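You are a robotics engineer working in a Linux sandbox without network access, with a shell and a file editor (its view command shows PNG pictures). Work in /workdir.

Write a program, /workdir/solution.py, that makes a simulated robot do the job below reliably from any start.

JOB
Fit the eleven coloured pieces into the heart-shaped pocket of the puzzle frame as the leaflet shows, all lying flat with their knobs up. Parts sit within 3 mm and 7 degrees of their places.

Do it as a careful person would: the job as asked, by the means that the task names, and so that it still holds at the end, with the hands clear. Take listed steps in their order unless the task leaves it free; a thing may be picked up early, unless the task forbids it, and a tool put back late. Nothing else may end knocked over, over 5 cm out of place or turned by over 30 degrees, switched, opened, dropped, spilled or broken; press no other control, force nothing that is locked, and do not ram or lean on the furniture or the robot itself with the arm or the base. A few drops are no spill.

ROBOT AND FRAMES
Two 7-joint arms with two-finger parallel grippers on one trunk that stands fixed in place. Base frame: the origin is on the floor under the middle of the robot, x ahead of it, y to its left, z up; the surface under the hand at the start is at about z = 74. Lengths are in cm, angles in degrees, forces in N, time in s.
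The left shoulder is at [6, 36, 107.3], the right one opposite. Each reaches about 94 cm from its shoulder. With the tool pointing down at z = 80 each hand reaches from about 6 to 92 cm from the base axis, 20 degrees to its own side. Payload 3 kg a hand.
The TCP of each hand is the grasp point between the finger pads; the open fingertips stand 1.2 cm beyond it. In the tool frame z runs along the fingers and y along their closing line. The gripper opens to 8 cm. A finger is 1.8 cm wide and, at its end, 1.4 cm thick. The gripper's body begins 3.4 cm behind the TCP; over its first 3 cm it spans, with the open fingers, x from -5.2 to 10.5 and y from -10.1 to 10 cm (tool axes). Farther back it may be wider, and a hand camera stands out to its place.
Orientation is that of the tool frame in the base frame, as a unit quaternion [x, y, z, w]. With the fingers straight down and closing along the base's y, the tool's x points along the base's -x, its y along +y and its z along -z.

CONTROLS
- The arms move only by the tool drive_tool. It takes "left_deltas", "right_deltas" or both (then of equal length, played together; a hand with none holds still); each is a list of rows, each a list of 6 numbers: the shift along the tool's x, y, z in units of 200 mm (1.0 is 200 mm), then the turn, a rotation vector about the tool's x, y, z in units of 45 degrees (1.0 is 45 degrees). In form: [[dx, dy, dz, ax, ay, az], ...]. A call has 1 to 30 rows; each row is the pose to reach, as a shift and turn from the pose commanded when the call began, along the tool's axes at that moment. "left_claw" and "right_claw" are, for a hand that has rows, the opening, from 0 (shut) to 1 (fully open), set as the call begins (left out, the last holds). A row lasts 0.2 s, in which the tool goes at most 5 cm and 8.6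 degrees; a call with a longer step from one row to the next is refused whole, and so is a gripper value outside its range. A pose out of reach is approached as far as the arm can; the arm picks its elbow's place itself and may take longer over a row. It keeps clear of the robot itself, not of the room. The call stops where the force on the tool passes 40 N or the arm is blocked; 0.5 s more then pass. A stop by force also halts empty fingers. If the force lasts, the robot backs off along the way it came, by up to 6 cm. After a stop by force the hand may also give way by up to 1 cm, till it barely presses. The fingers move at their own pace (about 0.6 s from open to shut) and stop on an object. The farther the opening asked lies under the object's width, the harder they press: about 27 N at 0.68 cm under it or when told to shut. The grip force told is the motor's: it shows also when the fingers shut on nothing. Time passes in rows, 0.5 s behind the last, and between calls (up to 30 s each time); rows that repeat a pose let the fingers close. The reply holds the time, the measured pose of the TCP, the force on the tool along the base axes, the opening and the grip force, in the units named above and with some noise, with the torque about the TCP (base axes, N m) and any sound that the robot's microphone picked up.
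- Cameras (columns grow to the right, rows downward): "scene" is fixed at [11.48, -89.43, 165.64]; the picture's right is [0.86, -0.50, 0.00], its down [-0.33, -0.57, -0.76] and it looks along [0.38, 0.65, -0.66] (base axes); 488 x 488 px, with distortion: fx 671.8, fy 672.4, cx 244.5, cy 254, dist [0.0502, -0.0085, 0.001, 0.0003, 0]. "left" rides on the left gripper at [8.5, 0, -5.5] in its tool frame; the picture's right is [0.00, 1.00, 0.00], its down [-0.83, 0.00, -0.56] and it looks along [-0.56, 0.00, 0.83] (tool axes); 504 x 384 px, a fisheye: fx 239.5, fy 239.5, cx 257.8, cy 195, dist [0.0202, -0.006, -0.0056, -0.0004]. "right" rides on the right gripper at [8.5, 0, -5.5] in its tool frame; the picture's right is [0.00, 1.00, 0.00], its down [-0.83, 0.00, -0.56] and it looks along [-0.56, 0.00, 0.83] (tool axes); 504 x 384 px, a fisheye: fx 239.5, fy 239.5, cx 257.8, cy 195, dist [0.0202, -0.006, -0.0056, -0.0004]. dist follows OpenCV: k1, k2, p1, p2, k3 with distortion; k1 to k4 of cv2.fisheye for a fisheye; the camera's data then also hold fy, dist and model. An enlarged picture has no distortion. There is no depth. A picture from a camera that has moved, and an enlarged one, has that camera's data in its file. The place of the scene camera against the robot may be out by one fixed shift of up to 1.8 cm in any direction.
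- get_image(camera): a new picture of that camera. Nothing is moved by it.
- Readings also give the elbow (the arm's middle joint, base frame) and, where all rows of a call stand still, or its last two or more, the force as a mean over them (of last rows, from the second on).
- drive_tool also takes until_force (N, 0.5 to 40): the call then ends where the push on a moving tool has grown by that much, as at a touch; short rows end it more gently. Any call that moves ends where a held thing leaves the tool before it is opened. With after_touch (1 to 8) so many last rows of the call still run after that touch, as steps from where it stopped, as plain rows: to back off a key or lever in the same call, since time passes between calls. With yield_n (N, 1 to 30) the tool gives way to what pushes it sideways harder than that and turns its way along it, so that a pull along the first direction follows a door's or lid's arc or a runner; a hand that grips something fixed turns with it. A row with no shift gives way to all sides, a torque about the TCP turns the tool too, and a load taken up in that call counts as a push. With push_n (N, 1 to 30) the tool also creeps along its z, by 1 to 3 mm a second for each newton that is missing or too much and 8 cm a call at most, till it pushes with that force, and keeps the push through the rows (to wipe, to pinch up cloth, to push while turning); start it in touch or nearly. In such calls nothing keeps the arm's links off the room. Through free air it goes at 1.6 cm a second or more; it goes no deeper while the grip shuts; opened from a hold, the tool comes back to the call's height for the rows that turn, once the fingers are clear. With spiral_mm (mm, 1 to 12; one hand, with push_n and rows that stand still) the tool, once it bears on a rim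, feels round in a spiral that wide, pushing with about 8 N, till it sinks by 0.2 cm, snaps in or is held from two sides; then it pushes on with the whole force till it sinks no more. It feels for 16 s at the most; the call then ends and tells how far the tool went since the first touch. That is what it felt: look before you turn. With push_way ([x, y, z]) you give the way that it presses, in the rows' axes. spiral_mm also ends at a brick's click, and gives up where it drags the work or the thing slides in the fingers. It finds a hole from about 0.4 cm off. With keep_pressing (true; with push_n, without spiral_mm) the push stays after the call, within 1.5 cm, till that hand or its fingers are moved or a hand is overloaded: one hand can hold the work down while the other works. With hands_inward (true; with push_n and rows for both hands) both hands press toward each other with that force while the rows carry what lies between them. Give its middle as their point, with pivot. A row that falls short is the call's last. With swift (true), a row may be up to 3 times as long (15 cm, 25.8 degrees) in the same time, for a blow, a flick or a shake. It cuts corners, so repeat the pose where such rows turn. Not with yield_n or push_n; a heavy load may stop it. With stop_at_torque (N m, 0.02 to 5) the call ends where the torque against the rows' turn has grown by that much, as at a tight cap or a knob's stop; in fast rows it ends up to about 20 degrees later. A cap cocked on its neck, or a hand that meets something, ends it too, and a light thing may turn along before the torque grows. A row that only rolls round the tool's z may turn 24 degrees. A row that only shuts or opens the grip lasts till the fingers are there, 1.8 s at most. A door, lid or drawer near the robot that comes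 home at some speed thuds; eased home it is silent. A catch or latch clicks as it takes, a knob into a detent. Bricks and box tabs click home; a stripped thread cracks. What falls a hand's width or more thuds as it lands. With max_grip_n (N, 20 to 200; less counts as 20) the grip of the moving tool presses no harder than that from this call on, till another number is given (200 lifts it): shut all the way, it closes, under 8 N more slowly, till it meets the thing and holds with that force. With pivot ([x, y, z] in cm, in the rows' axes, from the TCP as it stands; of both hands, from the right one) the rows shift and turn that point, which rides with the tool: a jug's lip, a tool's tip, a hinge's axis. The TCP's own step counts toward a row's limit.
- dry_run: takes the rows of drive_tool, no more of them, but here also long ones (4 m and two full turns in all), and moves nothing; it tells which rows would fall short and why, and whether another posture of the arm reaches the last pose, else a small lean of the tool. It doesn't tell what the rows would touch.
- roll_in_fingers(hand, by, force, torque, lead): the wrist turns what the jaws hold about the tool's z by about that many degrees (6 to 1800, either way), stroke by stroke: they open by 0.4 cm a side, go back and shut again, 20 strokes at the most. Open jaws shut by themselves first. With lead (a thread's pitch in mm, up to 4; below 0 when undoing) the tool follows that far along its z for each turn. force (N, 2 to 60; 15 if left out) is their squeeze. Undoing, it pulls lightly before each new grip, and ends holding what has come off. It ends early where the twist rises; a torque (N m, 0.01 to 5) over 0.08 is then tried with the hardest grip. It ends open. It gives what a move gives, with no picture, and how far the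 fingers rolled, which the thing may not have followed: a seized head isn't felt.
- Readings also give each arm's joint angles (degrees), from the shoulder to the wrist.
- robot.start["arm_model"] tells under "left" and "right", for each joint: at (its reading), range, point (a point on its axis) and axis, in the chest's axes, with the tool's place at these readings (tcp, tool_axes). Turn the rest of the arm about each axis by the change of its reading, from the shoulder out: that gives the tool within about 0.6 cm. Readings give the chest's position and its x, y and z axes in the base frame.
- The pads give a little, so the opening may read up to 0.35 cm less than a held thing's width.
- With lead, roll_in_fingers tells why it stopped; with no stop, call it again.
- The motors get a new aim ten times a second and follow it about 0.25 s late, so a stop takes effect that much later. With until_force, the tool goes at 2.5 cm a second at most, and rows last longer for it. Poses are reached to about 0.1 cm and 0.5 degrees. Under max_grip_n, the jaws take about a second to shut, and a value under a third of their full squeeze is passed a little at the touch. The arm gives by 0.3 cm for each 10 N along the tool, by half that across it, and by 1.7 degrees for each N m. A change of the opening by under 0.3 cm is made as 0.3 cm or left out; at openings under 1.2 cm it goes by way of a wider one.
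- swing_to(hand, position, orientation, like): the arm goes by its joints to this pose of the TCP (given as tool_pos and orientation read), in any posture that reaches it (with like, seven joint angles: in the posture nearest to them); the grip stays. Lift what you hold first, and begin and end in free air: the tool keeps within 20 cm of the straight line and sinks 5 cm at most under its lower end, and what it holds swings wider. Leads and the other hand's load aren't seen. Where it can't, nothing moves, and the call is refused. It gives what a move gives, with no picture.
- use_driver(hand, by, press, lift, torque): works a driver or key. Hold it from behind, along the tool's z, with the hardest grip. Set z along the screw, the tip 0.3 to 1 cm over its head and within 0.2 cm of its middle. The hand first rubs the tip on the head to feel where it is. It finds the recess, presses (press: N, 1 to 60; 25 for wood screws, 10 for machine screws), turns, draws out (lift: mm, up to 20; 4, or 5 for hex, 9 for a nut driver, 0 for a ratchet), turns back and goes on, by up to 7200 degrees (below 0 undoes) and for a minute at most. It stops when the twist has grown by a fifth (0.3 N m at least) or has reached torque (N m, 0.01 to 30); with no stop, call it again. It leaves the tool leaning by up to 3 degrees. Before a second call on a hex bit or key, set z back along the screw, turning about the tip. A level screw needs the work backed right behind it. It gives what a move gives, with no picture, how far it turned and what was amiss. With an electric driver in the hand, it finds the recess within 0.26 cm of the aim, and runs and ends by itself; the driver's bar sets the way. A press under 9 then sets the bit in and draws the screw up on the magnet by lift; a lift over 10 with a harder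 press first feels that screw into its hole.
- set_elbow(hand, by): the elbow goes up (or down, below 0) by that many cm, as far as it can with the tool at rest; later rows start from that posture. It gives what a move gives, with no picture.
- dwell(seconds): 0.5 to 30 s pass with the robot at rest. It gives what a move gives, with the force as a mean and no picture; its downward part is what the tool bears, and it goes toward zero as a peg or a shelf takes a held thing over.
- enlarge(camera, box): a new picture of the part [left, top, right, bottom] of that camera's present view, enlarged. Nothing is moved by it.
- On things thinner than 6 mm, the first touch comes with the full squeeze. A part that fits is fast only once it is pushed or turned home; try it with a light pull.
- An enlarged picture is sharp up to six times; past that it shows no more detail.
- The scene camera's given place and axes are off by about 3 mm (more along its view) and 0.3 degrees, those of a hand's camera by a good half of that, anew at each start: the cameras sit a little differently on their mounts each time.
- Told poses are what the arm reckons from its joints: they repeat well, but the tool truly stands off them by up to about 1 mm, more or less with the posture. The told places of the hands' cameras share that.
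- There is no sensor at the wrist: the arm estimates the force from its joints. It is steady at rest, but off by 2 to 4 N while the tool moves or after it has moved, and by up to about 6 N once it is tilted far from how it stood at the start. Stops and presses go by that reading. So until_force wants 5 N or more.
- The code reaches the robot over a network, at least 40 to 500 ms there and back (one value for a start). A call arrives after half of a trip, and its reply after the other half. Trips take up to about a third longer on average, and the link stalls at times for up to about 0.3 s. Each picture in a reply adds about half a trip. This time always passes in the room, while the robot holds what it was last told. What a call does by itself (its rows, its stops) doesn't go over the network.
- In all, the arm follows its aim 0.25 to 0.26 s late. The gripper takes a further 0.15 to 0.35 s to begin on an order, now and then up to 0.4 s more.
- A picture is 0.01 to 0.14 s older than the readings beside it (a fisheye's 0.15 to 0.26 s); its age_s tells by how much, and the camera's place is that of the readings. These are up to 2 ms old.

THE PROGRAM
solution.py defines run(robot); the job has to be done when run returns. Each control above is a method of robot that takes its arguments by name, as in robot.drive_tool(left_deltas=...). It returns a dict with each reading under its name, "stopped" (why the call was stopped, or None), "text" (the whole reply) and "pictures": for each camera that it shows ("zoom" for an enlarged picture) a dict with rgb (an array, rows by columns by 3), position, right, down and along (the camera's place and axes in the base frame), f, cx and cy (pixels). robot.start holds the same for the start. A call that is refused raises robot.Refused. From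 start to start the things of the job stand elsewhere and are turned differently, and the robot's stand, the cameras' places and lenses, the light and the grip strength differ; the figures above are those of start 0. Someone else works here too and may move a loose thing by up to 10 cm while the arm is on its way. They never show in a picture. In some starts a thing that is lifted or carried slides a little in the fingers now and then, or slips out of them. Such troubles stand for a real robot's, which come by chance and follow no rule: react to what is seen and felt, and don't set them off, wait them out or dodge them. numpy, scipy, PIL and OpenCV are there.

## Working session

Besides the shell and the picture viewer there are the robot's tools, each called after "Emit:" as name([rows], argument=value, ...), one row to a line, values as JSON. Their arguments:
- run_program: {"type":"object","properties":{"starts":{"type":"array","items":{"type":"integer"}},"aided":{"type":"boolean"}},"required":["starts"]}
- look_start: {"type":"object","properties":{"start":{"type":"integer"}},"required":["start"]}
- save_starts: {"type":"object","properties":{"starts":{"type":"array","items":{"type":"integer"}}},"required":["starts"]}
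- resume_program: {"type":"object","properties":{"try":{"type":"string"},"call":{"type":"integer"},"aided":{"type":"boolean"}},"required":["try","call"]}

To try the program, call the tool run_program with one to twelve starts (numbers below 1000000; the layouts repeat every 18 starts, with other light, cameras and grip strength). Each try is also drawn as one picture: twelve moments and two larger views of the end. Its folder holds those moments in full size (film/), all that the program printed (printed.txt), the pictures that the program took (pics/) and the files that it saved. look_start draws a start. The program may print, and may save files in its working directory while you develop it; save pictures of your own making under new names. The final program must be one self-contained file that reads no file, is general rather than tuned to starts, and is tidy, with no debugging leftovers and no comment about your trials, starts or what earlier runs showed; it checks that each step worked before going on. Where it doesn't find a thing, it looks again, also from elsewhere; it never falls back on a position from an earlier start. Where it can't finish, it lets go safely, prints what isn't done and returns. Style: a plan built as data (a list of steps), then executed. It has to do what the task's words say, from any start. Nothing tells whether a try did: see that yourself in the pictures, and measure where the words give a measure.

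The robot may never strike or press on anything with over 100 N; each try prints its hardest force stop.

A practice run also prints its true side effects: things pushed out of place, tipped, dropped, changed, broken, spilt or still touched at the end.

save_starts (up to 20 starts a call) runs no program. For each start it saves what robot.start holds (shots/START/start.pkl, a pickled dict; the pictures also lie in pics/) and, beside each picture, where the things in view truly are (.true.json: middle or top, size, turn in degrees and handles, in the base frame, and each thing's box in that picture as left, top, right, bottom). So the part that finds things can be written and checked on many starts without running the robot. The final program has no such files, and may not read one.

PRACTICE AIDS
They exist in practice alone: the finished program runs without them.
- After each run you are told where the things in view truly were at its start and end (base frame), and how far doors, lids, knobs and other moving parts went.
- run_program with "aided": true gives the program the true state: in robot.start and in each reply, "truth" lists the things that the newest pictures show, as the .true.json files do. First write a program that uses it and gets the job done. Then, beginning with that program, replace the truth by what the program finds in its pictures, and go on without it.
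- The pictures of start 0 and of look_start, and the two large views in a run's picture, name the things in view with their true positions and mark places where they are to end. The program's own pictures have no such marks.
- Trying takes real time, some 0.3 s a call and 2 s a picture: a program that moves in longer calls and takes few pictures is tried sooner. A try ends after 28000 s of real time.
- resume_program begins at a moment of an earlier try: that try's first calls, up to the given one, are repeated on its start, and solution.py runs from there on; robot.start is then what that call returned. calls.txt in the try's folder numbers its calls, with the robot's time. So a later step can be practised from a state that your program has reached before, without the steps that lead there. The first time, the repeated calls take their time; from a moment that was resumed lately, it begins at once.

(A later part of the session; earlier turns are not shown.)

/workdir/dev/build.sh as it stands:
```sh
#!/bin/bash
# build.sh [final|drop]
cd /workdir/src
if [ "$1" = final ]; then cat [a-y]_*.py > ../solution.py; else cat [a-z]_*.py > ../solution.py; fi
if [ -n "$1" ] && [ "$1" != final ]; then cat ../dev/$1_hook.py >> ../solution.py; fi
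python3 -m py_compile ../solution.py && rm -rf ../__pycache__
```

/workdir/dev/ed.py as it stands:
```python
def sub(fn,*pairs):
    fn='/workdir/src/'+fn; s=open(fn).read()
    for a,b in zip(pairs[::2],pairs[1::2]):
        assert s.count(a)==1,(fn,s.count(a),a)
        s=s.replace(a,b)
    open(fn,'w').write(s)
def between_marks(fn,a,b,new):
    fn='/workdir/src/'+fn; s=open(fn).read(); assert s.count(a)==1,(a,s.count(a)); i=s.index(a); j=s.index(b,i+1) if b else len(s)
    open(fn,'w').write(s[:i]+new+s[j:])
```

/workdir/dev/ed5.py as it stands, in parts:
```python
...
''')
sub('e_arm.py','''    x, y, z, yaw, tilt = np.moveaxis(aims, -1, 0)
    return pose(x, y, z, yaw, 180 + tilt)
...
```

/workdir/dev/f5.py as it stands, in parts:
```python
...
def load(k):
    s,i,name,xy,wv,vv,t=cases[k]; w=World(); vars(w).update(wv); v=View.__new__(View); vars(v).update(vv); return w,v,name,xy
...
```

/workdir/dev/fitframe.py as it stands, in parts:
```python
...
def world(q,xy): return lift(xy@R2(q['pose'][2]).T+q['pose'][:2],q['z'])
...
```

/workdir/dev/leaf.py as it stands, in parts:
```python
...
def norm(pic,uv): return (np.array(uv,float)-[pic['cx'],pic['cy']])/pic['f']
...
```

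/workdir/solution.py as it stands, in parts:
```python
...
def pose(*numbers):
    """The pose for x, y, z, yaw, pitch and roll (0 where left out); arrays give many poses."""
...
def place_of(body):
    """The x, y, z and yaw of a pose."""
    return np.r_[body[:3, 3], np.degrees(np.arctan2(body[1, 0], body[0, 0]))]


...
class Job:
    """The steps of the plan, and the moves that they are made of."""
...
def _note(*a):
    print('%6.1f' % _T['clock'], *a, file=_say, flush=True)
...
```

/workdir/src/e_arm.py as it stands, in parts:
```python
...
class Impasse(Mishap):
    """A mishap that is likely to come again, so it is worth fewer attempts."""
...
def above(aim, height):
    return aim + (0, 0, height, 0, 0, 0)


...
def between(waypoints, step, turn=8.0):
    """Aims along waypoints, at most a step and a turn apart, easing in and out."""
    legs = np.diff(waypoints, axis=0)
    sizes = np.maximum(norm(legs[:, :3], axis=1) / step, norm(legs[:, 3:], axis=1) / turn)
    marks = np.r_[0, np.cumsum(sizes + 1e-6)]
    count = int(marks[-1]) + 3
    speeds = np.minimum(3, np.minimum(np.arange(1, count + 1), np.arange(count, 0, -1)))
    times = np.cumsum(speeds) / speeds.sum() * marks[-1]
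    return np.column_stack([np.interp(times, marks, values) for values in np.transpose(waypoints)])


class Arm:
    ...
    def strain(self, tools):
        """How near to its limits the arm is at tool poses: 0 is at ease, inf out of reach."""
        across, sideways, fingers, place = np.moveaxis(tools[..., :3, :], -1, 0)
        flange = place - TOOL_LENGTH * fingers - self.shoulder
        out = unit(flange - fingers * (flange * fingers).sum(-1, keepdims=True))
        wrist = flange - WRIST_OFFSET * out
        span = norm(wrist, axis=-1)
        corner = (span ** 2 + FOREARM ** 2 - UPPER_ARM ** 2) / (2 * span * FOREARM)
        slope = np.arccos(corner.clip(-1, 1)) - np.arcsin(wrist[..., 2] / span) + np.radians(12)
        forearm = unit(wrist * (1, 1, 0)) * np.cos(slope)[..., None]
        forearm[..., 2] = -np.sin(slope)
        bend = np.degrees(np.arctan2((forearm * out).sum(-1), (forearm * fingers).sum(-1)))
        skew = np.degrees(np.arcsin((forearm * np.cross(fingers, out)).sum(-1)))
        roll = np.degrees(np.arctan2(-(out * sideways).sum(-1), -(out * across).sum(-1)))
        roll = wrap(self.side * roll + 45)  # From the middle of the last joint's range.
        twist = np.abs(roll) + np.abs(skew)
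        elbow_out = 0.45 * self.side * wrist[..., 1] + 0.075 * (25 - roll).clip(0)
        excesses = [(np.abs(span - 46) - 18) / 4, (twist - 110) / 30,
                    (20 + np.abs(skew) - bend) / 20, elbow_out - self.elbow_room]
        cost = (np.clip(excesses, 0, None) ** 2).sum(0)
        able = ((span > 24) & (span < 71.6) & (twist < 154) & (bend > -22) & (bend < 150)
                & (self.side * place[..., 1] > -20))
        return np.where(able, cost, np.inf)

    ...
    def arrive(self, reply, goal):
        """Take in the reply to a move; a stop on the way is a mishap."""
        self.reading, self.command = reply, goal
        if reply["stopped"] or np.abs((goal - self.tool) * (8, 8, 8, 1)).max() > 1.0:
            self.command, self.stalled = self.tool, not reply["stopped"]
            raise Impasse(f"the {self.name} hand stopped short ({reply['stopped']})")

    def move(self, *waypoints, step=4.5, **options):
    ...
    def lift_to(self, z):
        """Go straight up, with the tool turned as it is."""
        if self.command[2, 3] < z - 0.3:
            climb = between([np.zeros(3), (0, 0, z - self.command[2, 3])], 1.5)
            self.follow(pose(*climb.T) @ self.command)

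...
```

```bash
cd /workdir/dev; python3 - <<'E'
import numpy as np
np.set_printoptions(suppress=True)
R=np.load('k1.npy'); off=R[:,4]-0.45*R[:,0]; m=np.abs(R[:,1])>9
A=np.c_[R[m],off[m], 0.075*(25-R[m,2]).clip(0)]; A=A[np.argsort(A[:,1])]
k=np.r_[True,np.abs(np.diff(A[:,:3],axis=0)).max(1)>1.5]
print(A[k].round(1))
E
```

```text
[[ -24.7  -28.6   94.3   53.2   -7.7  128.4    3.4    0. ]
 [ -24.   -24.8  110.3   50.9  -16.1  127.4   -5.3    0. ]
 [ -14.2  -24.1 -128.2   50.1   16.8  115.    23.2   11.5]
 [ -25.8  -23.4   14.4   48.4   -7.7  132.5    3.9    0.8]
 [ -24.2  -23.1  106.3   52.2  -14.5  129.6   -3.6    0. ]
 [ -26.2  -22.6   10.8   49.3   -9.   128.4    2.8    1.1]
 [   2.3  -19.2   91.    63.2   -3.1  122.7   -4.2    0. ]
 [ -31.3  -16.3   81.    61.6  -18.1  123.1   -4.     0. ]
 [ -29.7  -16.1   -4.2   56.1   -8.8  128.     4.6    2.2]
 [ -30.   -15.3   -6.4   56.7  -13.   125.3    0.5    2.4]
 [ -31.5  -15.2   78.7   62.4  -18.9  119.8   -4.7    0. ]
 [ -31.1  -13.6  -10.8   57.   -12.4  128.6    1.6    2.7]
 [ -31.4  -12.9  -12.6   57.6  -13.7  124.8    0.4    2.8]
 [ -22.4  -11.8 -115.5   51.    -1.3  125.7    8.8   10.5]
 [ -13.9  -11.6  129.8   52.9   -6.   126.8    0.3    0. ]
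 [  -3.2  -10.2   98.5   43.2   -1.5  134.4   -0.1    0. ]
 [ -29.1  -10.1   98.3   49.8  -11.9  131.6    1.2    0. ]
 [ -18.3   -9.3  106.5   71.3   -7.6  109.4    0.6    0. ]
 [ -32.4    9.   -53.9   63.3  -17.1  122.2   -2.6    5.9]
 [ -31.5    9.2  -66.7   60.5   -8.6  123.1    5.6    6.9]
 [ -36.3    9.3   -1.1   64.5  -17.3  121.7   -1.     2. ]
 [ -33.1    9.5   13.2   46.9  -16.1  130.6   -1.2    0.9]
 [ -35.4    9.6   -7.    50.4  -14.8  128.4    1.2    2.4]
 [ -33.2    9.8   12.    46.2  -13.6  133.5    1.3    1. ]
 [ -35.4    9.8   -8.7   49.4  -12.9  131.6    3.     2.5]
 [ -33.5    9.8  -27.5   48.1  -17.9  129.4   -2.8    3.9]
 [ -35.8   10.2 -121.7   63.   -10.7  122.7    5.4   11. ]
 [ -42.7   11.    16.6   58.5  -22.3  123.9   -3.1    0.6]
 [ -42.8   11.5   15.1   58.   -20.9  126.9   -1.6    0.7]
 [ -44.5   11.6    7.9   56.6  -23.5  125.2   -3.5    1.3]
 [ -34.7   11.8  -22.4   48.9  -20.   128.9   -4.4    3.6]
 [ -42.8   12.2  -75.6   58.1  -15.5  123.5    3.7    7.5]
 [ -42.6   12.2  103.9   57.8  -20.6  124.8   -1.5    0. ]
 [ -32.9   12.4  -48.7   45.7  -12.   132.7    2.8    5.5]
 [ -42.5   12.5   14.7   54.7  -20.2  126.5   -1.1    0.8]
 [ -32.6   12.6  -47.7   46.5  -14.1  129.6    0.6    5.5]
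 [ -45.5   12.8    6.1   56.6  -23.4  127.3   -2.9    1.4]
 [ -42.8   12.8  -77.3   57.4  -14.2  126.9    5.1    7.7]
 [ -29.2   12.8  -96.7   60.7   -8.2  120.6    4.9    9.1]
 [ -42.7   13.   101.8   57.1  -18.9  128.     0.3    0. ]
 [ -42.7   13.1   13.2   54.1  -18.4  129.4    0.8    0.9]
 [ -41.8   13.1  -35.3   68.5  -19.8  115.7   -1.     4.5]
 [ -39.8   14.1  -60.3   59.8  -17.8  124.3    0.1    6.4]
 [ -34.7   15.     2.4   47.1  -18.4  130.2   -2.8    1.7]
 [ -36.    15.   -21.7   49.4  -21.4  128.3   -5.2    3.5]
 [ -36.2   15.1  -23.5   48.7  -18.8  131.5   -2.5    3.6]
 [ -35.9   15.2    9.    70.   -17.   113.5   -0.9    1.2]
 [ -42.6   15.2   96.3   56.7  -21.5  125.3   -2.3    0. ]
 [ -35.    15.6    0.6   46.3  -15.8  133.2   -0.1    1.8]
 [ -42.8   16.1   93.8   56.   -19.4  128.9   -0.1    0. ]
 [ -30.8   16.2   14.1   65.5  -13.5  120.7    0.4    0.8]
 [ -40.1   16.7  -44.6   59.4  -11.9  129.3    6.1    5.2]
 [ -34.5   16.7  -44.9   59.3   -9.1  129.3    6.4    5.2]
 [ -36.9   16.7  -44.7   59.3  -10.1  129.4    6.5    5.2]
 [ -41.5   16.7  -39.2   54.1  -20.7  126.    -2.1    4.8]
 [ -37.3   16.7  -44.8   59.2  -10.3  129.3    6.5    5.2]
 [ -30.4   16.7  -44.8   59.3   -6.8  129.1    6.9    5.2]
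 [ -38.9   16.7  -45.1   59.4  -10.8  129.2    6.7    5.3]
 [ -41.5   16.8  -41.7   53.1  -18.7  129.2   -0.     5. ]
 [ -35.    16.8  -45.    59.2   -9.3  129.3    6.5    5.2]
 [ -37.1   16.8  -44.9   59.3  -10.2  129.2    6.5    5.2]
 [ -27.7   16.8  -44.8   59.2   -6.5  129.5    6.     5.2]
 [ -38.9   16.8  -44.9   59.3  -10.8  129.2    6.7    5.2]
 [ -32.7   16.8  -44.8   59.3   -8.1  129.3    6.6    5.2]
 [ -30.7   16.8  -44.7   59.3   -7.3  129.3    6.5    5.2]
 [ -40.3   16.8  -44.7   59.3  -11.4  129.1    6.8    5.2]
 [ -42.8   16.8  -44.9   59.2  -12.5  129.2    6.8    5.2]
 [ -37.4   16.8  -44.7   59.2  -10.3  129.2    6.5    5.2]
 [ -40.3   16.8  -44.8   59.3  -11.5  129.2    6.7    5.2]
 [ -36.5   16.8  -44.7   59.3  -10.   129.2    6.4    5.2]
 [ -39.9   16.8  -44.9   59.2  -11.9  129.4    6.1    5.2]
 [ -32.1   16.8  -44.9   59.2   -8.4  129.5    6.1    5.2]
 [ -36.9   16.9  -44.8   59.2  -10.1  129.3    6.5    5.2]
 [ -33.1   16.9  -44.7   59.3   -8.7  129.4    6.2    5.2]
 [ -36.4   16.9  -44.8   59.2   -9.   129.     7.4    5.2]
 [ -30.4   16.9  -44.7   59.1   -7.5  129.5    6.2    5.2]
 [ -43.    16.9  -44.7   59.3  -12.6  129.1    6.7    5.2]
 [ -34.4   16.9  -44.9   59.3   -8.8  129.3    6.7    5.2]
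 [ -32.6   16.9  -44.8   59.3   -8.2  129.3    6.5    5.2]
 [ -39.8   16.9  -44.7   59.2  -11.1  129.1    6.8    5.2]
 [ -27.8   17.   -44.7   59.2   -5.9  129.3    6.6    5.2]
 [ -38.8   17.   -44.9   59.2  -10.8  129.3    6.7    5.2]
 [ -33.1   17.   -44.9   58.4   -8.3  129.9    6.6    5.2]
 [ -36.8   17.   -44.8   59.3  -10.1  129.3    6.5    5.2]
 [ -33.2   17.6  -44.7   57.5   -8.3  130.5    6.6    5.2]
 [ -32.4   18.5  -39.7   44.6  -14.7  133.2   -0.1    4.8]
 [ -28.5   18.5  -44.5   54.4   -5.2  132.3    7.6    5.2]
 [ -40.4   18.6   -3.8   66.2  -21.7  118.8   -3.5    2.2]
 [ -28.6   18.6  -44.7   54.4   -6.4  132.5    6.5    5.2]
 [ -32.3   18.6  -37.3   45.6  -17.4  130.1   -2.9    4.7]
 [ -41.8   20.2   83.5   54.2  -21.1  126.6   -2.3    0. ]
 [ -42.1   20.8   80.9   53.5  -19.   129.7   -0.1    0. ]
 [ -38.1   21.4  -21.6   50.1  -18.4  128.3   -1.3    3.5]
 [ -38.3   21.6  -24.    49.2  -16.2  131.3    1.     3.7]
 [ -30.7   22.6  -88.8   57.7  -18.3  125.4   -4.5    8.5]
 [ -43.3   23.    -8.1   55.   -23.7  125.1   -4.2    2.5]
 [ -42.4   23.4  -20.    54.5  -20.5  125.7   -1.4    3.4]
 [ -43.4   23.8  -10.9   54.1  -21.4  128.4   -1.9    2.7]
 [ -42.6   23.9  -22.7   53.6  -18.7  128.8    0.5    3.6]
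 [ -42.2   25.4  -13.8   53.3  -21.1  126.3   -2.1    2.9]
 [ -33.6   25.6   13.    59.5  -13.4  125.3    1.7    0.9]
 [ -42.4   26.   -16.8   52.3  -19.1  129.4   -0.     3.1]
 [ -37.4   26.4  -11.9   60.8  -20.6  123.6   -3.8    2.8]]
```

```bash
cd /workdir/dev; python3 - <<'E'
exec(open('ed.py').read())
sub('e_arm.py',
'''    sizes = np.maximum(norm(legs[:, :3], axis=1) / step, norm(legs[:, 3:], axis=1) / turn)
''','''    turns = np.hypot(np.abs(legs[:, 3]) + np.abs(legs[:, 5]), legs[:, 4])
    sizes = np.maximum(norm(legs[:, :3], axis=1) / step, turns / turn)
''',
'''            climb = between([np.zeros(3), (0, 0, z - self.command[2, 3])], 1.5)
''','''            climb = between([np.zeros(6), above(np.zeros(6), z - self.command[2, 3])], 1.5)
''',
'''        elbow_out = 0.45 * self.side * wrist[..., 1] + 0.075 * (25 - roll).clip(0)
''','''        elbow_out = (0.45 * self.side * wrist[..., 1] + 0.075 * (25 - roll).clip(0)
                     + 0.7 * (twist - 135).clip(0) * (roll < 0))
''')
E
grep -n "between(" ../src/*.py; ./build.sh
```

```text
../src/b_geom.py:70:def gap_between(first, second):
../src/e_arm.py:32:def between(waypoints, step, turn=8.0):
../src/e_arm.py:145:        aims = between([self.aim, *waypoints], step)
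../src/e_arm.py:151:            climb = between([np.zeros(6), above(np.zeros(6), z - self.command[2, 3])], 1.5)
../src/f_world.py:153:            tools = tool_pose(between(waypoints, 3.0))
../src/f_world.py:176:        room = np.minimum(depth_in(HEART, outlines).min(1), gap_between(outlines, NOTCH))
../src/f_world.py:178:            room = np.minimum(room, gap_between(outlines, outline_of(other, body)))
```

Emit:
run_program(starts=[24,50,51,53,52,54,55,60])

```text
start 24: the program ran to its end; ended at 810 s after 492 calls; force stops 0; side effects: none; picture: runs/018_start24/film.png
truly, at the start (base frame, cm): puzzle frame middle [75.6, -10.1, 74.9], turned -90.0 degrees; puzzle piece middle [90.3, 11.9, 75.5], turned -40.0 degrees; puzzle piece middle [75.3, -40.9, 75.5], turned -103.0 degrees; puzzle piece middle [76.7, 18.3, 75.5], turned 78.0 degrees; puzzle piece middle [76.0, -30.0, 75.5], turned -158.0 degrees; puzzle piece middle [84.9, -37.0, 75.5], turned -139.0 degrees; puzzle piece middle [64.5, -28.3, 75.5], turned -80.0 degrees; puzzle piece middle [63.0, 9.5, 75.5], turned 163.0 degrees; puzzle piece middle [66.1, -41.1, 75.5], turned -20.0 degrees; puzzle piece middle [63.6, 24.3, 75.5], turned -59.0 degrees; puzzle piece middle [85.6, 21.3, 75.5], turned -128.0 degrees; puzzle piece middle [75.1, 31.1, 75.5], turned 89.0 degrees
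truly, at the end (base frame, cm): puzzle frame middle [75.6, -10.1, 74.9], turned -90.0 degrees; puzzle piece middle [81.2, -7.9, 76.6], turned -90.0 degrees; puzzle piece middle [80.8, -12.5, 76.6], turned -90.0 degrees; puzzle piece middle [81.4, -3.9, 76.6], turned -89.0 degrees; puzzle piece middle [80.4, -16.6, 76.6], turned -90.0 degrees; puzzle piece middle [76.9, -4.2, 76.6], turned -90.0 degrees; puzzle piece middle [77.2, -15.2, 76.6], turned -90.0 degrees; puzzle piece middle [77.3, -9.3, 76.6], turned -90.0 degrees; puzzle piece middle [73.8, -6.3, 76.6], turned -90.0 degrees; puzzle piece middle [73.2, -14.3, 76.6], turned -90.0 degrees; puzzle piece middle [74.1, -10.6, 76.6], turned -90.0 degrees; puzzle piece middle [70.4, -10.0, 76.6], turned -90.0 degrees
brown: 0.3 mm and 0.2 degrees off
blue: 0.6 mm and 0.2 degrees off
black: 1.3 mm and 0.0 degrees off
pink: 0.4 mm and 0.2 degrees off
orange: 1.0 mm and 0.1 degrees off
white: 0.2 mm and 0.1 degrees off
green: 0.4 mm and 0.1 degrees off
purple: 0.7 mm and 0.3 degrees off
teal: 0.7 mm and 0.6 degrees off
yellow: 0.2 mm and 0.1 degrees off
red: 0.5 mm and 0.4 degrees off
All eleven pieces lie in their places.
real 944 s, cpu 83 s {'clock': 809.7, 'n': 492, 'elbowleft': 37.2, 'lowleft': 104.8, 'elbowright': 42.5, 'lowright': 110.5, 'share': 0.8}

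start 50: the program ran to its end; ended at 665 s after 362 calls; force stops 0; side effects: none; picture: runs/018_start50/film.png
truly, at the start (base frame, cm): puzzle frame middle [69.3, -12.0, 74.9], turned -77.0 degrees; puzzle piece middle [75.8, 5.5, 75.5], turned 114.0 degrees; puzzle piece middle [57.0, -44.5, 75.5], turned -107.0 degrees; puzzle piece middle [83.0, 10.3, 75.5], turned 93.0 degrees; puzzle piece middle [71.9, -30.0, 75.5], turned -104.0 degrees; puzzle piece middle [81.7, -29.7, 75.5], turned -9.0 degrees; puzzle piece middle [49.1, -28.4, 75.5], turned 178.0 degrees; puzzle piece middle [61.3, 32.8, 75.5], turned 104.0 degrees; puzzle piece middle [86.5, -40.9, 75.5], turned 137.0 degrees; puzzle piece middle [74.1, 16.6, 75.5], turned -18.0 degrees; puzzle piece middle [77.2, 33.7, 75.5], turned 168.0 degrees; puzzle piece middle [43.8, 21.1, 75.5], turned -87.0 degrees; leaflet middle [99.6, -14.8, 87.3], turned -89.0 degrees
truly, at the end (base frame, cm): puzzle frame middle [69.3, -12.0, 74.9], turned -77.0 degrees; puzzle piece middle [74.2, -8.5, 76.6], turned -77.0 degrees; puzzle piece middle [75.0, -13.2, 76.6], turned -77.0 degrees; puzzle piece middle [73.6, -4.6, 76.6], turned -77.0 degrees; puzzle piece middle [75.5, -17.2, 76.6], turned -77.0 degrees; puzzle piece middle [69.4, -5.9, 76.6], turned -76.0 degrees; puzzle piece middle [71.9, -16.5, 76.6], turned -77.0 degrees; puzzle piece middle [70.8, -10.9, 76.6], turned -77.0 degrees; puzzle piece middle [66.7, -8.7, 76.6], turned -77.0 degrees; puzzle piece middle [68.0, -16.7, 76.6], turned -77.0 degrees; puzzle piece middle [67.9, -12.9, 76.6], turned -77.0 degrees; puzzle piece middle [64.1, -13.0, 76.6], turned -77.0 degrees
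brown: 0.6 mm and 0.2 degrees off
blue: 0.6 mm and 0.1 degrees off
black: 0.9 mm and 0.3 degrees off
pink: 0.8 mm and 0.1 degrees off
orange: 0.2 mm and 0.4 degrees off
white: 0.3 mm and 0.0 degrees off
green: 0.2 mm and 0.3 degrees off
purple: 0.5 mm and 0.5 degrees off
teal: 0.3 mm and 0.4 degrees off
yellow: 0.3 mm and 0.3 degrees off
red: 1.0 mm and 0.1 degrees off
All eleven pieces lie in their places.
real 757 s, cpu 36 s {'clock': 664.9, 'n': 362, 'elbowleft': 37.2, 'lowleft': 106.2, 'elbowright': 38.9, 'lowright': 106.6, 'share': 0.9}

start 51: the program ran to its end; ended at 614 s after 400 calls; force stops 0; side effects: none; picture: runs/018_start51/film.png
truly, at the start (base frame, cm): puzzle frame middle [69.4, -11.4, 74.9], turned -73.0 degrees; puzzle piece middle [78.0, 8.5, 75.5], turned -84.0 degrees; puzzle piece middle [72.2, -47.7, 75.5], turned 160.0 degrees; puzzle piece middle [46.1, 8.7, 75.5], turned -107.0 degrees; puzzle piece middle [41.6, -21.4, 75.5], turned 76.0 degrees; puzzle piece middle [83.3, -40.5, 75.5], turned 105.0 degrees; puzzle piece middle [42.2, -37.3, 75.5], turned -18.0 degrees; puzzle piece middle [77.1, 27.9, 75.5], turned 47.0 degrees; puzzle piece middle [70.4, -30.1, 75.5], turned 116.0 degrees; puzzle piece middle [55.4, 26.1, 75.5], turned -120.0 degrees; puzzle piece middle [64.4, 6.3, 75.5], turned 10.0 degrees; puzzle piece middle [77.3, 18.2, 75.5], turned 44.0 degrees
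truly, at the end (base frame, cm): puzzle frame middle [69.4, -11.4, 74.9], turned -73.0 degrees; puzzle piece middle [73.9, -7.7, 76.6], turned -74.0 degrees; puzzle piece middle [75.0, -12.3, 76.6], turned -73.0 degrees; puzzle piece middle [73.1, -3.8, 76.6], turned -73.0 degrees; puzzle piece middle [75.8, -16.3, 76.6], turned -75.0 degrees; puzzle piece middle [68.9, -5.3, 76.6], turned -73.0 degrees; puzzle piece middle [72.1, -15.8, 76.6], turned -73.0 degrees; puzzle piece middle [70.7, -10.2, 76.6], turned -74.0 degrees; puzzle piece middle [66.5, -8.3, 76.6], turned -73.0 degrees; puzzle piece middle [68.1, -16.1, 76.6], turned -73.0 degrees; puzzle piece middle [67.9, -12.3, 76.6], turned -73.0 degrees; puzzle piece middle [64.2, -12.7, 76.6], turned -73.0 degrees
fit blue: the blue piece isn't where it was
fit teal: the teal piece isn't in the fingers as it should be
brown: 0.7 mm and 0.1 degrees off
blue: 0.8 mm and 0.0 degrees off
black: 1.5 mm and 0.2 degrees off
pink: 1.1 mm and 0.4 degrees off
orange: 0.3 mm and 0.7 degrees off
white: 1.0 mm and 0.7 degrees off
green: 1.4 mm and 0.3 degrees off
purple: 1.1 mm and 1.6 degrees off
teal: 0.0 mm and 0.2 degrees off
yellow: 1.3 mm and 0.3 degrees off
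red: 0.7 mm and 0.3 degrees off
All eleven pieces lie in their places.
real 787 s, cpu 81 s {'clock': 613.6, 'n': 400, 'elbowleft': 37.4, 'lowleft': 110.2, 'elbowright': 38.8, 'lowright': 112.6, 'share': 0.8}

start 53: the program ran to its end; ended at 554 s after 386 calls; force stops 0; side effects: none; picture: runs/018_start53/film.png
truly, at the start (base frame, cm): puzzle frame middle [64.4, -7.2, 74.9], turned -81.0 degrees; puzzle piece middle [52.3, 17.6, 75.5], turned 82.0 degrees; puzzle piece middle [44.0, -40.2, 75.5], turned -92.0 degrees; puzzle piece middle [43.5, -13.1, 75.5], turned -104.0 degrees; puzzle piece middle [63.8, -45.3, 75.5], turned -165.0 degrees; puzzle piece middle [77.5, -31.7, 75.5], turned -22.0 degrees; puzzle piece middle [60.6, -27.5, 75.5], turned -2.0 degrees; puzzle piece middle [54.8, 26.3, 75.5], turned -92.0 degrees; puzzle piece middle [52.9, -29.2, 75.5], turned -100.0 degrees; puzzle piece middle [57.9, 9.3, 75.5], turned 172.0 degrees; puzzle piece middle [74.6, 14.7, 75.5], turned 59.0 degrees; puzzle piece middle [74.2, 32.3, 75.5], turned 132.0 degrees
truly, at the end (base frame, cm): puzzle frame middle [64.4, -7.2, 74.9], turned -81.0 degrees; puzzle piece middle [69.5, -4.1, 76.6], turned -80.0 degrees; puzzle piece middle [70.0, -8.7, 76.6], turned -80.0 degrees; puzzle piece middle [69.1, -0.1, 76.6], turned -80.0 degrees; puzzle piece middle [70.3, -12.8, 76.6], turned -81.0 degrees; puzzle piece middle [64.8, -1.1, 76.6], turned -80.0 degrees; puzzle piece middle [66.7, -11.9, 76.6], turned -81.0 degrees; puzzle piece middle [65.9, -6.2, 76.6], turned -80.0 degrees; puzzle piece middle [62.1, -3.7, 76.6], turned -80.0 degrees; puzzle piece middle [62.7, -11.7, 76.6], turned -81.0 degrees; puzzle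 piece middle [62.9, -7.9, 76.6], turned -81.0 degrees; puzzle piece middle [59.1, -7.9, 76.6], turned -81.0 degrees
fit brown: the left hand stopped short (stopped in row 8 (left hand): the held thing left the tool; the commanded pose is now the measured one)
brown: 0.8 mm and 0.2 degrees off
blue: 0.5 mm and 0.5 degrees off
black: 0.3 mm and 0.1 degrees off
pink: 0.3 mm and 0.2 degrees off
orange: 0.4 mm and 0.0 degrees off
white: 1.0 mm and 0.3 degrees off
green: 0.2 mm and 0.2 degrees off
purple: 0.7 mm and 0.2 degrees off
teal: 0.9 mm and 0.5 degrees off
yellow: 0.5 mm and 0.3 degrees off
red: 0.5 mm and 0.5 degrees off
All eleven pieces lie in their places.
real 675 s, cpu 72 s {'clock': 554.2, 'n': 386, 'elbowleft': 37.2, 'lowleft': 118.3, 'elbowright': 37.4, 'lowright': 119.2, 'share': 0.9}

start 52: the program ran to its end; ended at 684 s after 394 calls; force stops 0; side effects: none; picture: runs/018_start52/film.png
truly, at the start (base frame, cm): puzzle frame middle [63.9, -10.9, 74.9], turned -92.0 degrees; puzzle piece middle [92.4, 18.7, 75.5], turned 121.0 degrees; puzzle piece middle [80.0, -38.6, 75.5], turned -178.0 degrees; puzzle piece middle [56.1, 5.4, 75.5], turned 41.0 degrees; puzzle piece middle [70.0, -31.1, 75.5], turned -178.0 degrees; puzzle piece middle [78.1, -30.1, 75.5], turned -109.0 degrees; puzzle piece middle [59.7, -34.7, 75.5], turned -77.0 degrees; puzzle piece middle [47.6, -2.8, 75.5], turned 114.0 degrees; puzzle piece middle [41.5, -34.7, 75.5], turned 141.0 degrees; puzzle piece middle [57.0, 20.0, 75.5], turned -169.0 degrees; puzzle piece middle [77.9, 13.2, 75.5], turned -179.0 degrees; puzzle piece middle [64.8, 9.6, 75.5], turned -80.0 degrees
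truly, at the end (base frame, cm): puzzle frame middle [63.9, -10.9, 74.9], turned -92.0 degrees; puzzle piece middle [69.5, -8.8, 76.6], turned -92.0 degrees; puzzle piece middle [68.9, -13.5, 76.6], turned -92.0 degrees; puzzle piece middle [69.9, -4.8, 76.6], turned -91.0 degrees; puzzle piece middle [68.4, -17.5, 76.6], turned -92.0 degrees; puzzle piece middle [65.4, -4.9, 76.6], turned -92.0 degrees; puzzle piece middle [65.1, -15.9, 76.6], turned -92.0 degrees; puzzle piece middle [65.6, -10.1, 76.6], turned -92.0 degrees; puzzle piece middle [62.2, -7.0, 76.6], turned -92.0 degrees; puzzle piece middle [61.2, -14.8, 76.6], turned -92.0 degrees; puzzle piece middle [62.3, -11.2, 76.6], turned -92.0 degrees; puzzle piece middle [58.6, -10.4, 76.6], turned -92.0 degrees
fit blue: the blue piece isn't where it was
brown: 0.6 mm and 0.0 degrees off
blue: 0.6 mm and 0.2 degrees off
black: 0.7 mm and 0.0 degrees off
pink: 1.1 mm and 0.1 degrees off
orange: 0.6 mm and 0.2 degrees off
white: 0.6 mm and 0.2 degrees off
green: 0.8 mm and 0.2 degrees off
purple: 0.4 mm and 0.0 degrees off
teal: 0.7 mm and 0.6 degrees off
yellow: 0.9 mm and 0.2 degrees off
red: 0.6 mm and 0.5 degrees off
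All eleven pieces lie in their places.
real 814 s, cpu 60 s {'clock': 684.1, 'n': 394, 'elbowleft': 37.2, 'lowleft': 104.9, 'elbowright': 37.7, 'lowright': 116.1, 'share': 0.7}

start 54: the program ran to its end; ended at 603 s after 415 calls; force stops 0; side effects: none; picture: runs/018_start54/film.png
truly, at the start (base frame, cm): puzzle frame middle [64.6, 5.7, 74.9], turned -95.0 degrees; puzzle piece middle [83.7, 21.2, 75.5], turned -160.0 degrees; puzzle piece middle [62.2, -15.5, 75.5], turned -19.0 degrees; puzzle piece middle [44.7, 11.5, 75.5], turned -172.0 degrees; puzzle piece middle [75.2, -14.9, 75.5], turned -150.0 degrees; puzzle piece middle [45.1, -16.7, 75.5], turned 58.0 degrees; puzzle piece middle [77.4, -25.2, 75.5], turned -84.0 degrees; puzzle piece middle [40.1, 27.8, 75.5], turned 147.0 degrees; puzzle piece middle [56.2, -31.3, 75.5], turned 75.0 degrees; puzzle piece middle [39.4, 19.3, 75.5], turned -161.0 degrees; puzzle piece middle [54.6, 38.2, 75.5], turned -162.0 degrees; puzzle piece middle [58.8, 26.7, 75.5], turned -81.0 degrees
truly, at the end (base frame, cm): puzzle frame middle [64.6, 5.7, 74.9], turned -95.0 degrees; puzzle piece middle [70.1, 7.4, 76.6], turned -95.0 degrees; puzzle piece middle [69.5, 2.8, 76.6], turned -95.0 degrees; puzzle piece middle [70.7, 11.4, 76.6], turned -94.0 degrees; puzzle piece middle [68.8, -1.2, 76.6], turned -96.0 degrees; puzzle piece middle [66.3, 11.5, 76.6], turned -95.0 degrees; puzzle piece middle [65.5, 0.6, 76.6], turned -95.0 degrees; puzzle piece middle [66.2, 6.3, 76.6], turned -95.0 degrees; puzzle piece middle [63.0, 9.6, 76.6], turned -95.0 degrees; puzzle piece middle [61.7, 1.8, 76.6], turned -95.0 degrees; puzzle piece middle [62.9, 5.4, 76.6], turned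 -95.0 degrees; puzzle piece middle [59.3, 6.4, 76.6], turned -95.0 degrees
fit pink: the right hand stopped short (stopped in row 6 (right hand): the held thing left the tool; the commanded pose is now the measured one)
fit purple: the right hand stopped short (stopped in row 6 (right hand): the held thing left the tool; the commanded pose is now the measured one)
brown: 0.8 mm and 0.0 degrees off
blue: 0.7 mm and 0.2 degrees off
black: 1.1 mm and 0.2 degrees off
pink: 1.3 mm and 0.1 degrees off
orange: 1.5 mm and 0.1 degrees off
white: 1.5 mm and 0.3 degrees off
green: 0.8 mm and 0.2 degrees off
purple: 0.4 mm and 0.4 degrees off
teal: 1.2 mm and 0.6 degrees off
yellow: 1.1 mm and 0.3 degrees off
red: 1.3 mm and 0.3 degrees off
All eleven pieces lie in their places.
real 772 s, cpu 81 s {'clock': 603.4, 'n': 415, 'elbowleft': 37.7, 'lowleft': 108.3, 'elbowright': 37.2, 'lowright': 117.1, 'share': 1.0}

start 55: the program ran to its end; ended at 632 s after 388 calls; force stops 0; side effects: none; picture: runs/018_start55/film.png
truly, at the start (base frame, cm): puzzle frame middle [66.7, -0.3, 74.9], turned -91.0 degrees; puzzle piece middle [62.8, 30.3, 75.5], turned 155.0 degrees; puzzle piece middle [76.0, -22.7, 75.5], turned -117.0 degrees; puzzle piece middle [51.0, 1.3, 75.5], turned 152.0 degrees; puzzle piece middle [69.7, -36.5, 75.5], turned 14.0 degrees; puzzle piece middle [57.9, -39.7, 75.5], turned 96.0 degrees; puzzle piece middle [62.5, -23.7, 75.5], turned -47.0 degrees; puzzle piece middle [66.5, 20.0, 75.5], turned -158.0 degrees; puzzle piece middle [48.4, -23.5, 75.5], turned 133.0 degrees; puzzle piece middle [75.2, 34.2, 75.5], turned 90.0 degrees; puzzle piece middle [39.4, 27.9, 75.5], turned 14.0 degrees; puzzle piece middle [75.5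, 19.2, 75.5], turned -40.0 degrees; leaflet middle [93.6, 0.7, 87.3], turned -89.0 degrees
truly, at the end (base frame, cm): puzzle frame middle [66.7, -0.3, 74.9], turned -91.0 degrees; puzzle piece middle [72.2, 1.7, 76.6], turned -91.0 degrees; puzzle piece middle [71.8, -2.9, 76.6], turned -91.0 degrees; puzzle piece middle [72.5, 5.8, 76.6], turned -90.0 degrees; puzzle piece middle [71.3, -6.8, 76.6], turned -92.0 degrees; puzzle piece middle [68.1, 5.6, 76.6], turned -90.0 degrees; puzzle piece middle [68.0, -5.2, 76.6], turned -91.0 degrees; puzzle piece middle [68.4, 0.4, 76.6], turned -90.0 degrees; puzzle piece middle [65.0, 3.5, 76.6], turned -90.0 degrees; puzzle piece middle [64.1, -4.4, 76.6], turned -90.0 degrees; puzzle piece middle [65.1, -0.7, 76.6], turned -90.0 degrees; puzzle piece middle [61.4, 0.0, 76.6], turned -91.0 degrees
fit yellow: the right hand stopped short (stopped in row 5 (right hand): the held thing left the tool; the commanded pose is now the measured one)
brown: 0.9 mm and 0.0 degrees off
blue: 0.6 mm and 0.5 degrees off
black: 1.5 mm and 0.5 degrees off
pink: 1.5 mm and 0.2 degrees off
orange: 0.5 mm and 0.1 degrees off
white: 0.7 mm and 0.3 degrees off
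green: 1.8 mm and 0.5 degrees off
purple: 1.5 mm and 1.3 degrees off
teal: 1.0 mm and 0.2 degrees off
yellow: 1.4 mm and 0.1 degrees off
red: 1.0 mm and 0.0 degrees off
All eleven pieces lie in their places.
real 723 s, cpu 45 s {'clock': 631.5, 'n': 388, 'elbowleft': 37.3, 'lowleft': 116.7, 'elbowright': 37.4, 'lowright': 116.2, 'share': 0.9}

start 60: the program ran to its end; ended at 948 s after 601 calls; force stops 0; side effects: none; picture: runs/018_start60/film.png
truly, at the start (base frame, cm): puzzle frame middle [75.6, -10.1, 74.9], turned -90.0 degrees; puzzle piece middle [90.3, 12.0, 75.5], turned -40.0 degrees; puzzle piece middle [75.3, -40.9, 75.5], turned -103.0 degrees; puzzle piece middle [76.7, 18.3, 75.5], turned 78.0 degrees; puzzle piece middle [76.0, -30.0, 75.5], turned -158.0 degrees; puzzle piece middle [84.9, -37.0, 75.5], turned -139.0 degrees; puzzle piece middle [64.5, -28.3, 75.5], turned -80.0 degrees; puzzle piece middle [63.0, 9.6, 75.5], turned 163.0 degrees; puzzle piece middle [66.1, -41.1, 75.5], turned -20.0 degrees; puzzle piece middle [63.6, 24.3, 75.5], turned -59.0 degrees; puzzle piece middle [85.6, 21.4, 75.5], turned -128.0 degrees; puzzle piece middle [75.1, 31.1, 75.5], turned 89.0 degrees
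truly, at the end (base frame, cm): puzzle frame middle [75.6, -10.1, 74.9], turned -90.0 degrees; puzzle piece middle [81.1, -7.8, 76.6], turned -90.0 degrees; puzzle piece middle [80.7, -12.5, 76.6], turned -90.0 degrees; puzzle piece middle [81.3, -3.8, 76.6], turned -89.0 degrees; puzzle piece middle [80.3, -16.5, 76.6], turned -90.0 degrees; puzzle piece middle [76.9, -4.1, 76.6], turned -90.0 degrees; puzzle piece middle [77.0, -15.0, 76.6], turned -90.0 degrees; puzzle piece middle [77.3, -9.3, 76.6], turned -90.0 degrees; puzzle piece middle [73.8, -6.3, 76.6], turned -90.0 degrees; puzzle piece middle [73.1, -14.2, 76.6], turned -90.0 degrees; puzzle piece middle [74.0, -10.5, 76.6], turned -90.0 degrees; puzzle piece middle [70.3, -9.9, 76.6], turned -90.0 degrees
fit black: the left hand stopped short (stopped in row 6 (left hand): the held thing left the tool; the commanded pose is now the measured one)
fit teal: the left hand stopped short (stopped in row 6 (left hand): the held thing left the tool; the commanded pose is now the measured one)
fit teal: the right hand stopped short (stopped in row 16 (right hand): the held thing left the tool; the commanded pose is now the measured one)
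brown: 0.4 mm and 0.2 degrees off
blue: 1.0 mm and 0.1 degrees off
black: 0.7 mm and 0.1 degrees off
pink: 1.3 mm and 0.0 degrees off
orange: 0.8 mm and 0.5 degrees off
white: 1.2 mm and 0.5 degrees off
green: 1.5 mm and 0.7 degrees off
purple: 1.9 mm and 0.8 degrees off
teal: 1.3 mm and 1.2 degrees off
yellow: 1.2 mm and 0.1 degrees off
red: 0.6 mm and 0.2 degrees off
All eleven pieces lie in their places.
real 1135 s, cpu 178 s {'clock': 948.1, 'n': 601, 'elbowleft': 37.4, 'lowleft': 102.0, 'elbowright': 38.8, 'lowright': 111.2, 'share': 0.9}
```

```bash
cd /workdir/dev; cp ../solution.py good_018_harness.py; python3 - <<'E'
exec(open('ed.py').read())
sub('e_arm.py',
'''            raise Impasse(f"the {self.name} hand stopped short ({reply['stopped']})")
''','''            reason = reply["stopped"] or "the pose wasn't reached"
            kind = Mishap if "left the tool" in reason else Impasse
            raise kind(f"the {self.name} hand stopped short: {reason}")
''')
E
cat > move_hook.py <<'E'


# ======================= moved-frame practice (development only) =======================
_ins = Job.insert; _moved = set()
_SIZES = dict(brown=8, blue=0.6, black=1.5, orange=4, green=2.5, teal=10, red=1.0, check=6)
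def _shift(s, key):
    if key in _moved or key not in _SIZES: return
    _moved.add(key); rng = np.random.default_rng(int(abs(s.arm.command[:3, 3].sum()) * 1000))
    a = rng.uniform(100, 260); d = _SIZES[key]
    s.world.frame = pose(d * np.cos(np.radians(a)), d * np.sin(np.radians(a))) @ s.world.frame @ pose(0, 0, 0, rng.uniform(-1.5, 1.5) * d)
    _note('SHIFT', key, d, place_of(s.world.frame))
def _move_insert(s): _shift(s, s.held); return _ins(s)
Job.insert = _move_insert
_chk = Job.check
def _move_check(s): _shift(s, 'check'); return _chk(s)
Job.check = _move_check
E
./build.sh move
```

```text
(no output)
```

Emit:
run_program(starts=[7,28], aided=true)

```text
start 7: the program ran to its end; ended at 1585 s after 712 calls; force stops 0; side effects: none; picture: runs/019_start7/film.png
truly, at the start (base frame, cm): puzzle frame middle [71.4, 4.3, 74.9], turned -97.0 degrees; puzzle piece middle [74.8, 25.8, 75.5], turned 169.0 degrees; puzzle piece middle [70.9, -22.8, 75.5], turned 168.0 degrees; puzzle piece middle [43.4, 20.5, 75.5], turned 102.0 degrees; puzzle piece middle [75.6, -34.8, 75.5], turned 47.0 degrees; puzzle piece middle [53.8, -28.2, 75.5], turned 16.0 degrees; puzzle piece middle [59.8, -18.0, 75.5], turned -36.0 degrees; puzzle piece middle [94.2, 27.9, 75.5], turned -11.0 degrees; puzzle piece middle [51.5, 0.7, 75.5], turned 154.0 degrees; puzzle piece middle [81.8, 43.8, 75.5], turned 93.0 degrees; puzzle piece middle [55.9, 41.5, 75.5], turned -119.0 degrees; puzzle piece middle [59.7, 29.1, 75.5], turned -75.0 degrees
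truly, at the end (base frame, cm): puzzle frame middle [71.4, 4.3, 74.9], turned -97.0 degrees; puzzle piece middle [77.1, 5.8, 76.6], turned -97.0 degrees; puzzle piece middle [76.2, 1.3, 76.6], turned -97.0 degrees; puzzle piece middle [77.8, 9.8, 76.6], turned -96.0 degrees; puzzle piece middle [75.2, -2.6, 76.6], turned -98.0 degrees; puzzle piece middle [73.5, 10.0, 76.6], turned -97.0 degrees; puzzle piece middle [72.1, -0.7, 76.6], turned -97.0 degrees; puzzle piece middle [73.1, 4.9, 76.6], turned -97.0 degrees; puzzle piece middle [70.1, 8.3, 76.6], turned -97.0 degrees; puzzle piece middle [68.4, 0.5, 76.6], turned -97.0 degrees; puzzle piece middle [69.8, 4.1, 76.6], turned -97.0 degrees; puzzle piece middle [66.2, 5.2, 76.6], turned -97.0 degrees
fit brown: the frame isn't where it was
fit blue: the frame isn't where it was
fit blue: the blue piece isn't in the fingers as it should be
fit black: the frame isn't where it was
fit orange: the frame isn't where it was
fit green: the frame isn't where it was
fit teal: the frame isn't where it was
fit teal: the teal piece isn't where it was
fit red: the frame isn't where it was
check: the frame isn't where it was
brown: 0.7 mm and 0.0 degrees off
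blue: 0.6 mm and 0.1 degrees off
black: 1.7 mm and 0.2 degrees off
pink: 1.4 mm and 0.4 degrees off
orange: 0.2 mm and 0.3 degrees off
white: 1.0 mm and 0.3 degrees off
green: 1.8 mm and 0.7 degrees off
purple: 1.5 mm and 0.9 degrees off
teal: 0.3 mm and 0.2 degrees off
yellow: 0.9 mm and 0.1 degrees off
red: 0.5 mm and 0.2 degrees off
All eleven pieces lie in their places.
real 2261 s, cpu 446 s {'clock': 1585.0, 'n': 712, 'elbowleft': 42.6, 'lowleft': 102.3, 'elbowright': 38.0, 'lowright': 107.0, 'share': 1.0}

start 28: the program ran to its end; ended at 1456 s after 660 calls; force stops 0; side effects: none; picture: runs/019_start28/film.png
truly, at the start (base frame, cm): puzzle frame middle [68.6, -2.6, 74.9], turned -179.0 degrees; puzzle piece middle [75.2, 17.5, 75.5], turned 143.0 degrees; puzzle piece middle [77.2, -39.0, 75.5], turned -126.0 degrees; puzzle piece middle [54.2, 12.5, 75.5], turned -77.0 degrees; puzzle piece middle [66.4, -22.0, 75.5], turned -143.0 degrees; puzzle piece middle [60.2, -34.5, 75.5], turned 63.0 degrees; puzzle piece middle [49.2, -50.8, 75.5], turned -4.0 degrees; puzzle piece middle [85.8, 10.5, 75.5], turned 178.0 degrees; puzzle piece middle [41.6, -31.5, 75.5], turned 175.0 degrees; puzzle piece middle [57.8, 26.9, 75.5], turned 92.0 degrees; puzzle piece middle [68.3, 25.3, 75.5], turned -1.0 degrees; puzzle piece middle [85.8, 18.5, 75.5], turned 51.0 degrees; leaflet middle [93.4, -20.1, 87.3], turned -87.0 degrees
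truly, at the end (base frame, cm): puzzle frame middle [68.6, -2.6, 74.9], turned -179.0 degrees; puzzle piece middle [70.9, -8.0, 76.6], turned -179.0 degrees; puzzle piece middle [66.1, -7.8, 76.6], turned -180.0 degrees; puzzle piece middle [74.9, -8.2, 76.6], turned -179.0 degrees; puzzle piece middle [62.2, -7.4, 76.6], turned 180.0 degrees; puzzle piece middle [74.5, -3.8, 76.6], turned -179.0 degrees; puzzle piece middle [63.6, -4.1, 76.6], turned -179.0 degrees; puzzle piece middle [69.4, -4.2, 76.6], turned -179.0 degrees; puzzle piece middle [72.3, -0.7, 76.6], turned -179.0 degrees; puzzle piece middle [64.4, -0.2, 76.6], turned -179.0 degrees; puzzle piece middle [68.0, -1.0, 76.6], turned -179.0 degrees; puzzle piece middle [68.7, 2.7, 76.6], turned -179.0 degrees
fit brown: the frame isn't where it was
fit blue: the frame isn't where it was
fit black: the frame isn't where it was
fit orange: the frame isn't where it was
fit green: the frame isn't where it was
fit purple: the purple piece isn't where it was
fit teal: the frame isn't where it was
fit red: the frame isn't where it was
check: the frame isn't where it was
brown: 0.1 mm and 0.1 degrees off
blue: 0.5 mm and 0.3 degrees off
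black: 0.7 mm and 0.1 degrees off
pink: 0.4 mm and 0.1 degrees off
orange: 1.1 mm and 0.1 degrees off
white: 0.6 mm and 0.2 degrees off
green: 0.7 mm and 0.5 degrees off
purple: 1.1 mm and 1.6 degrees off
teal: 0.8 mm and 0.4 degrees off
yellow: 1.1 mm and 0.4 degrees off
red: 0.9 mm and 0.2 degrees off
All eleven pieces lie in their places.
real 2037 s, cpu 363 s {'clock': 1455.7, 'n': 660, 'elbowleft': 38.1, 'lowleft': 107.0, 'elbowright': 42.7, 'lowright': 115.4, 'share': 0.8}
```

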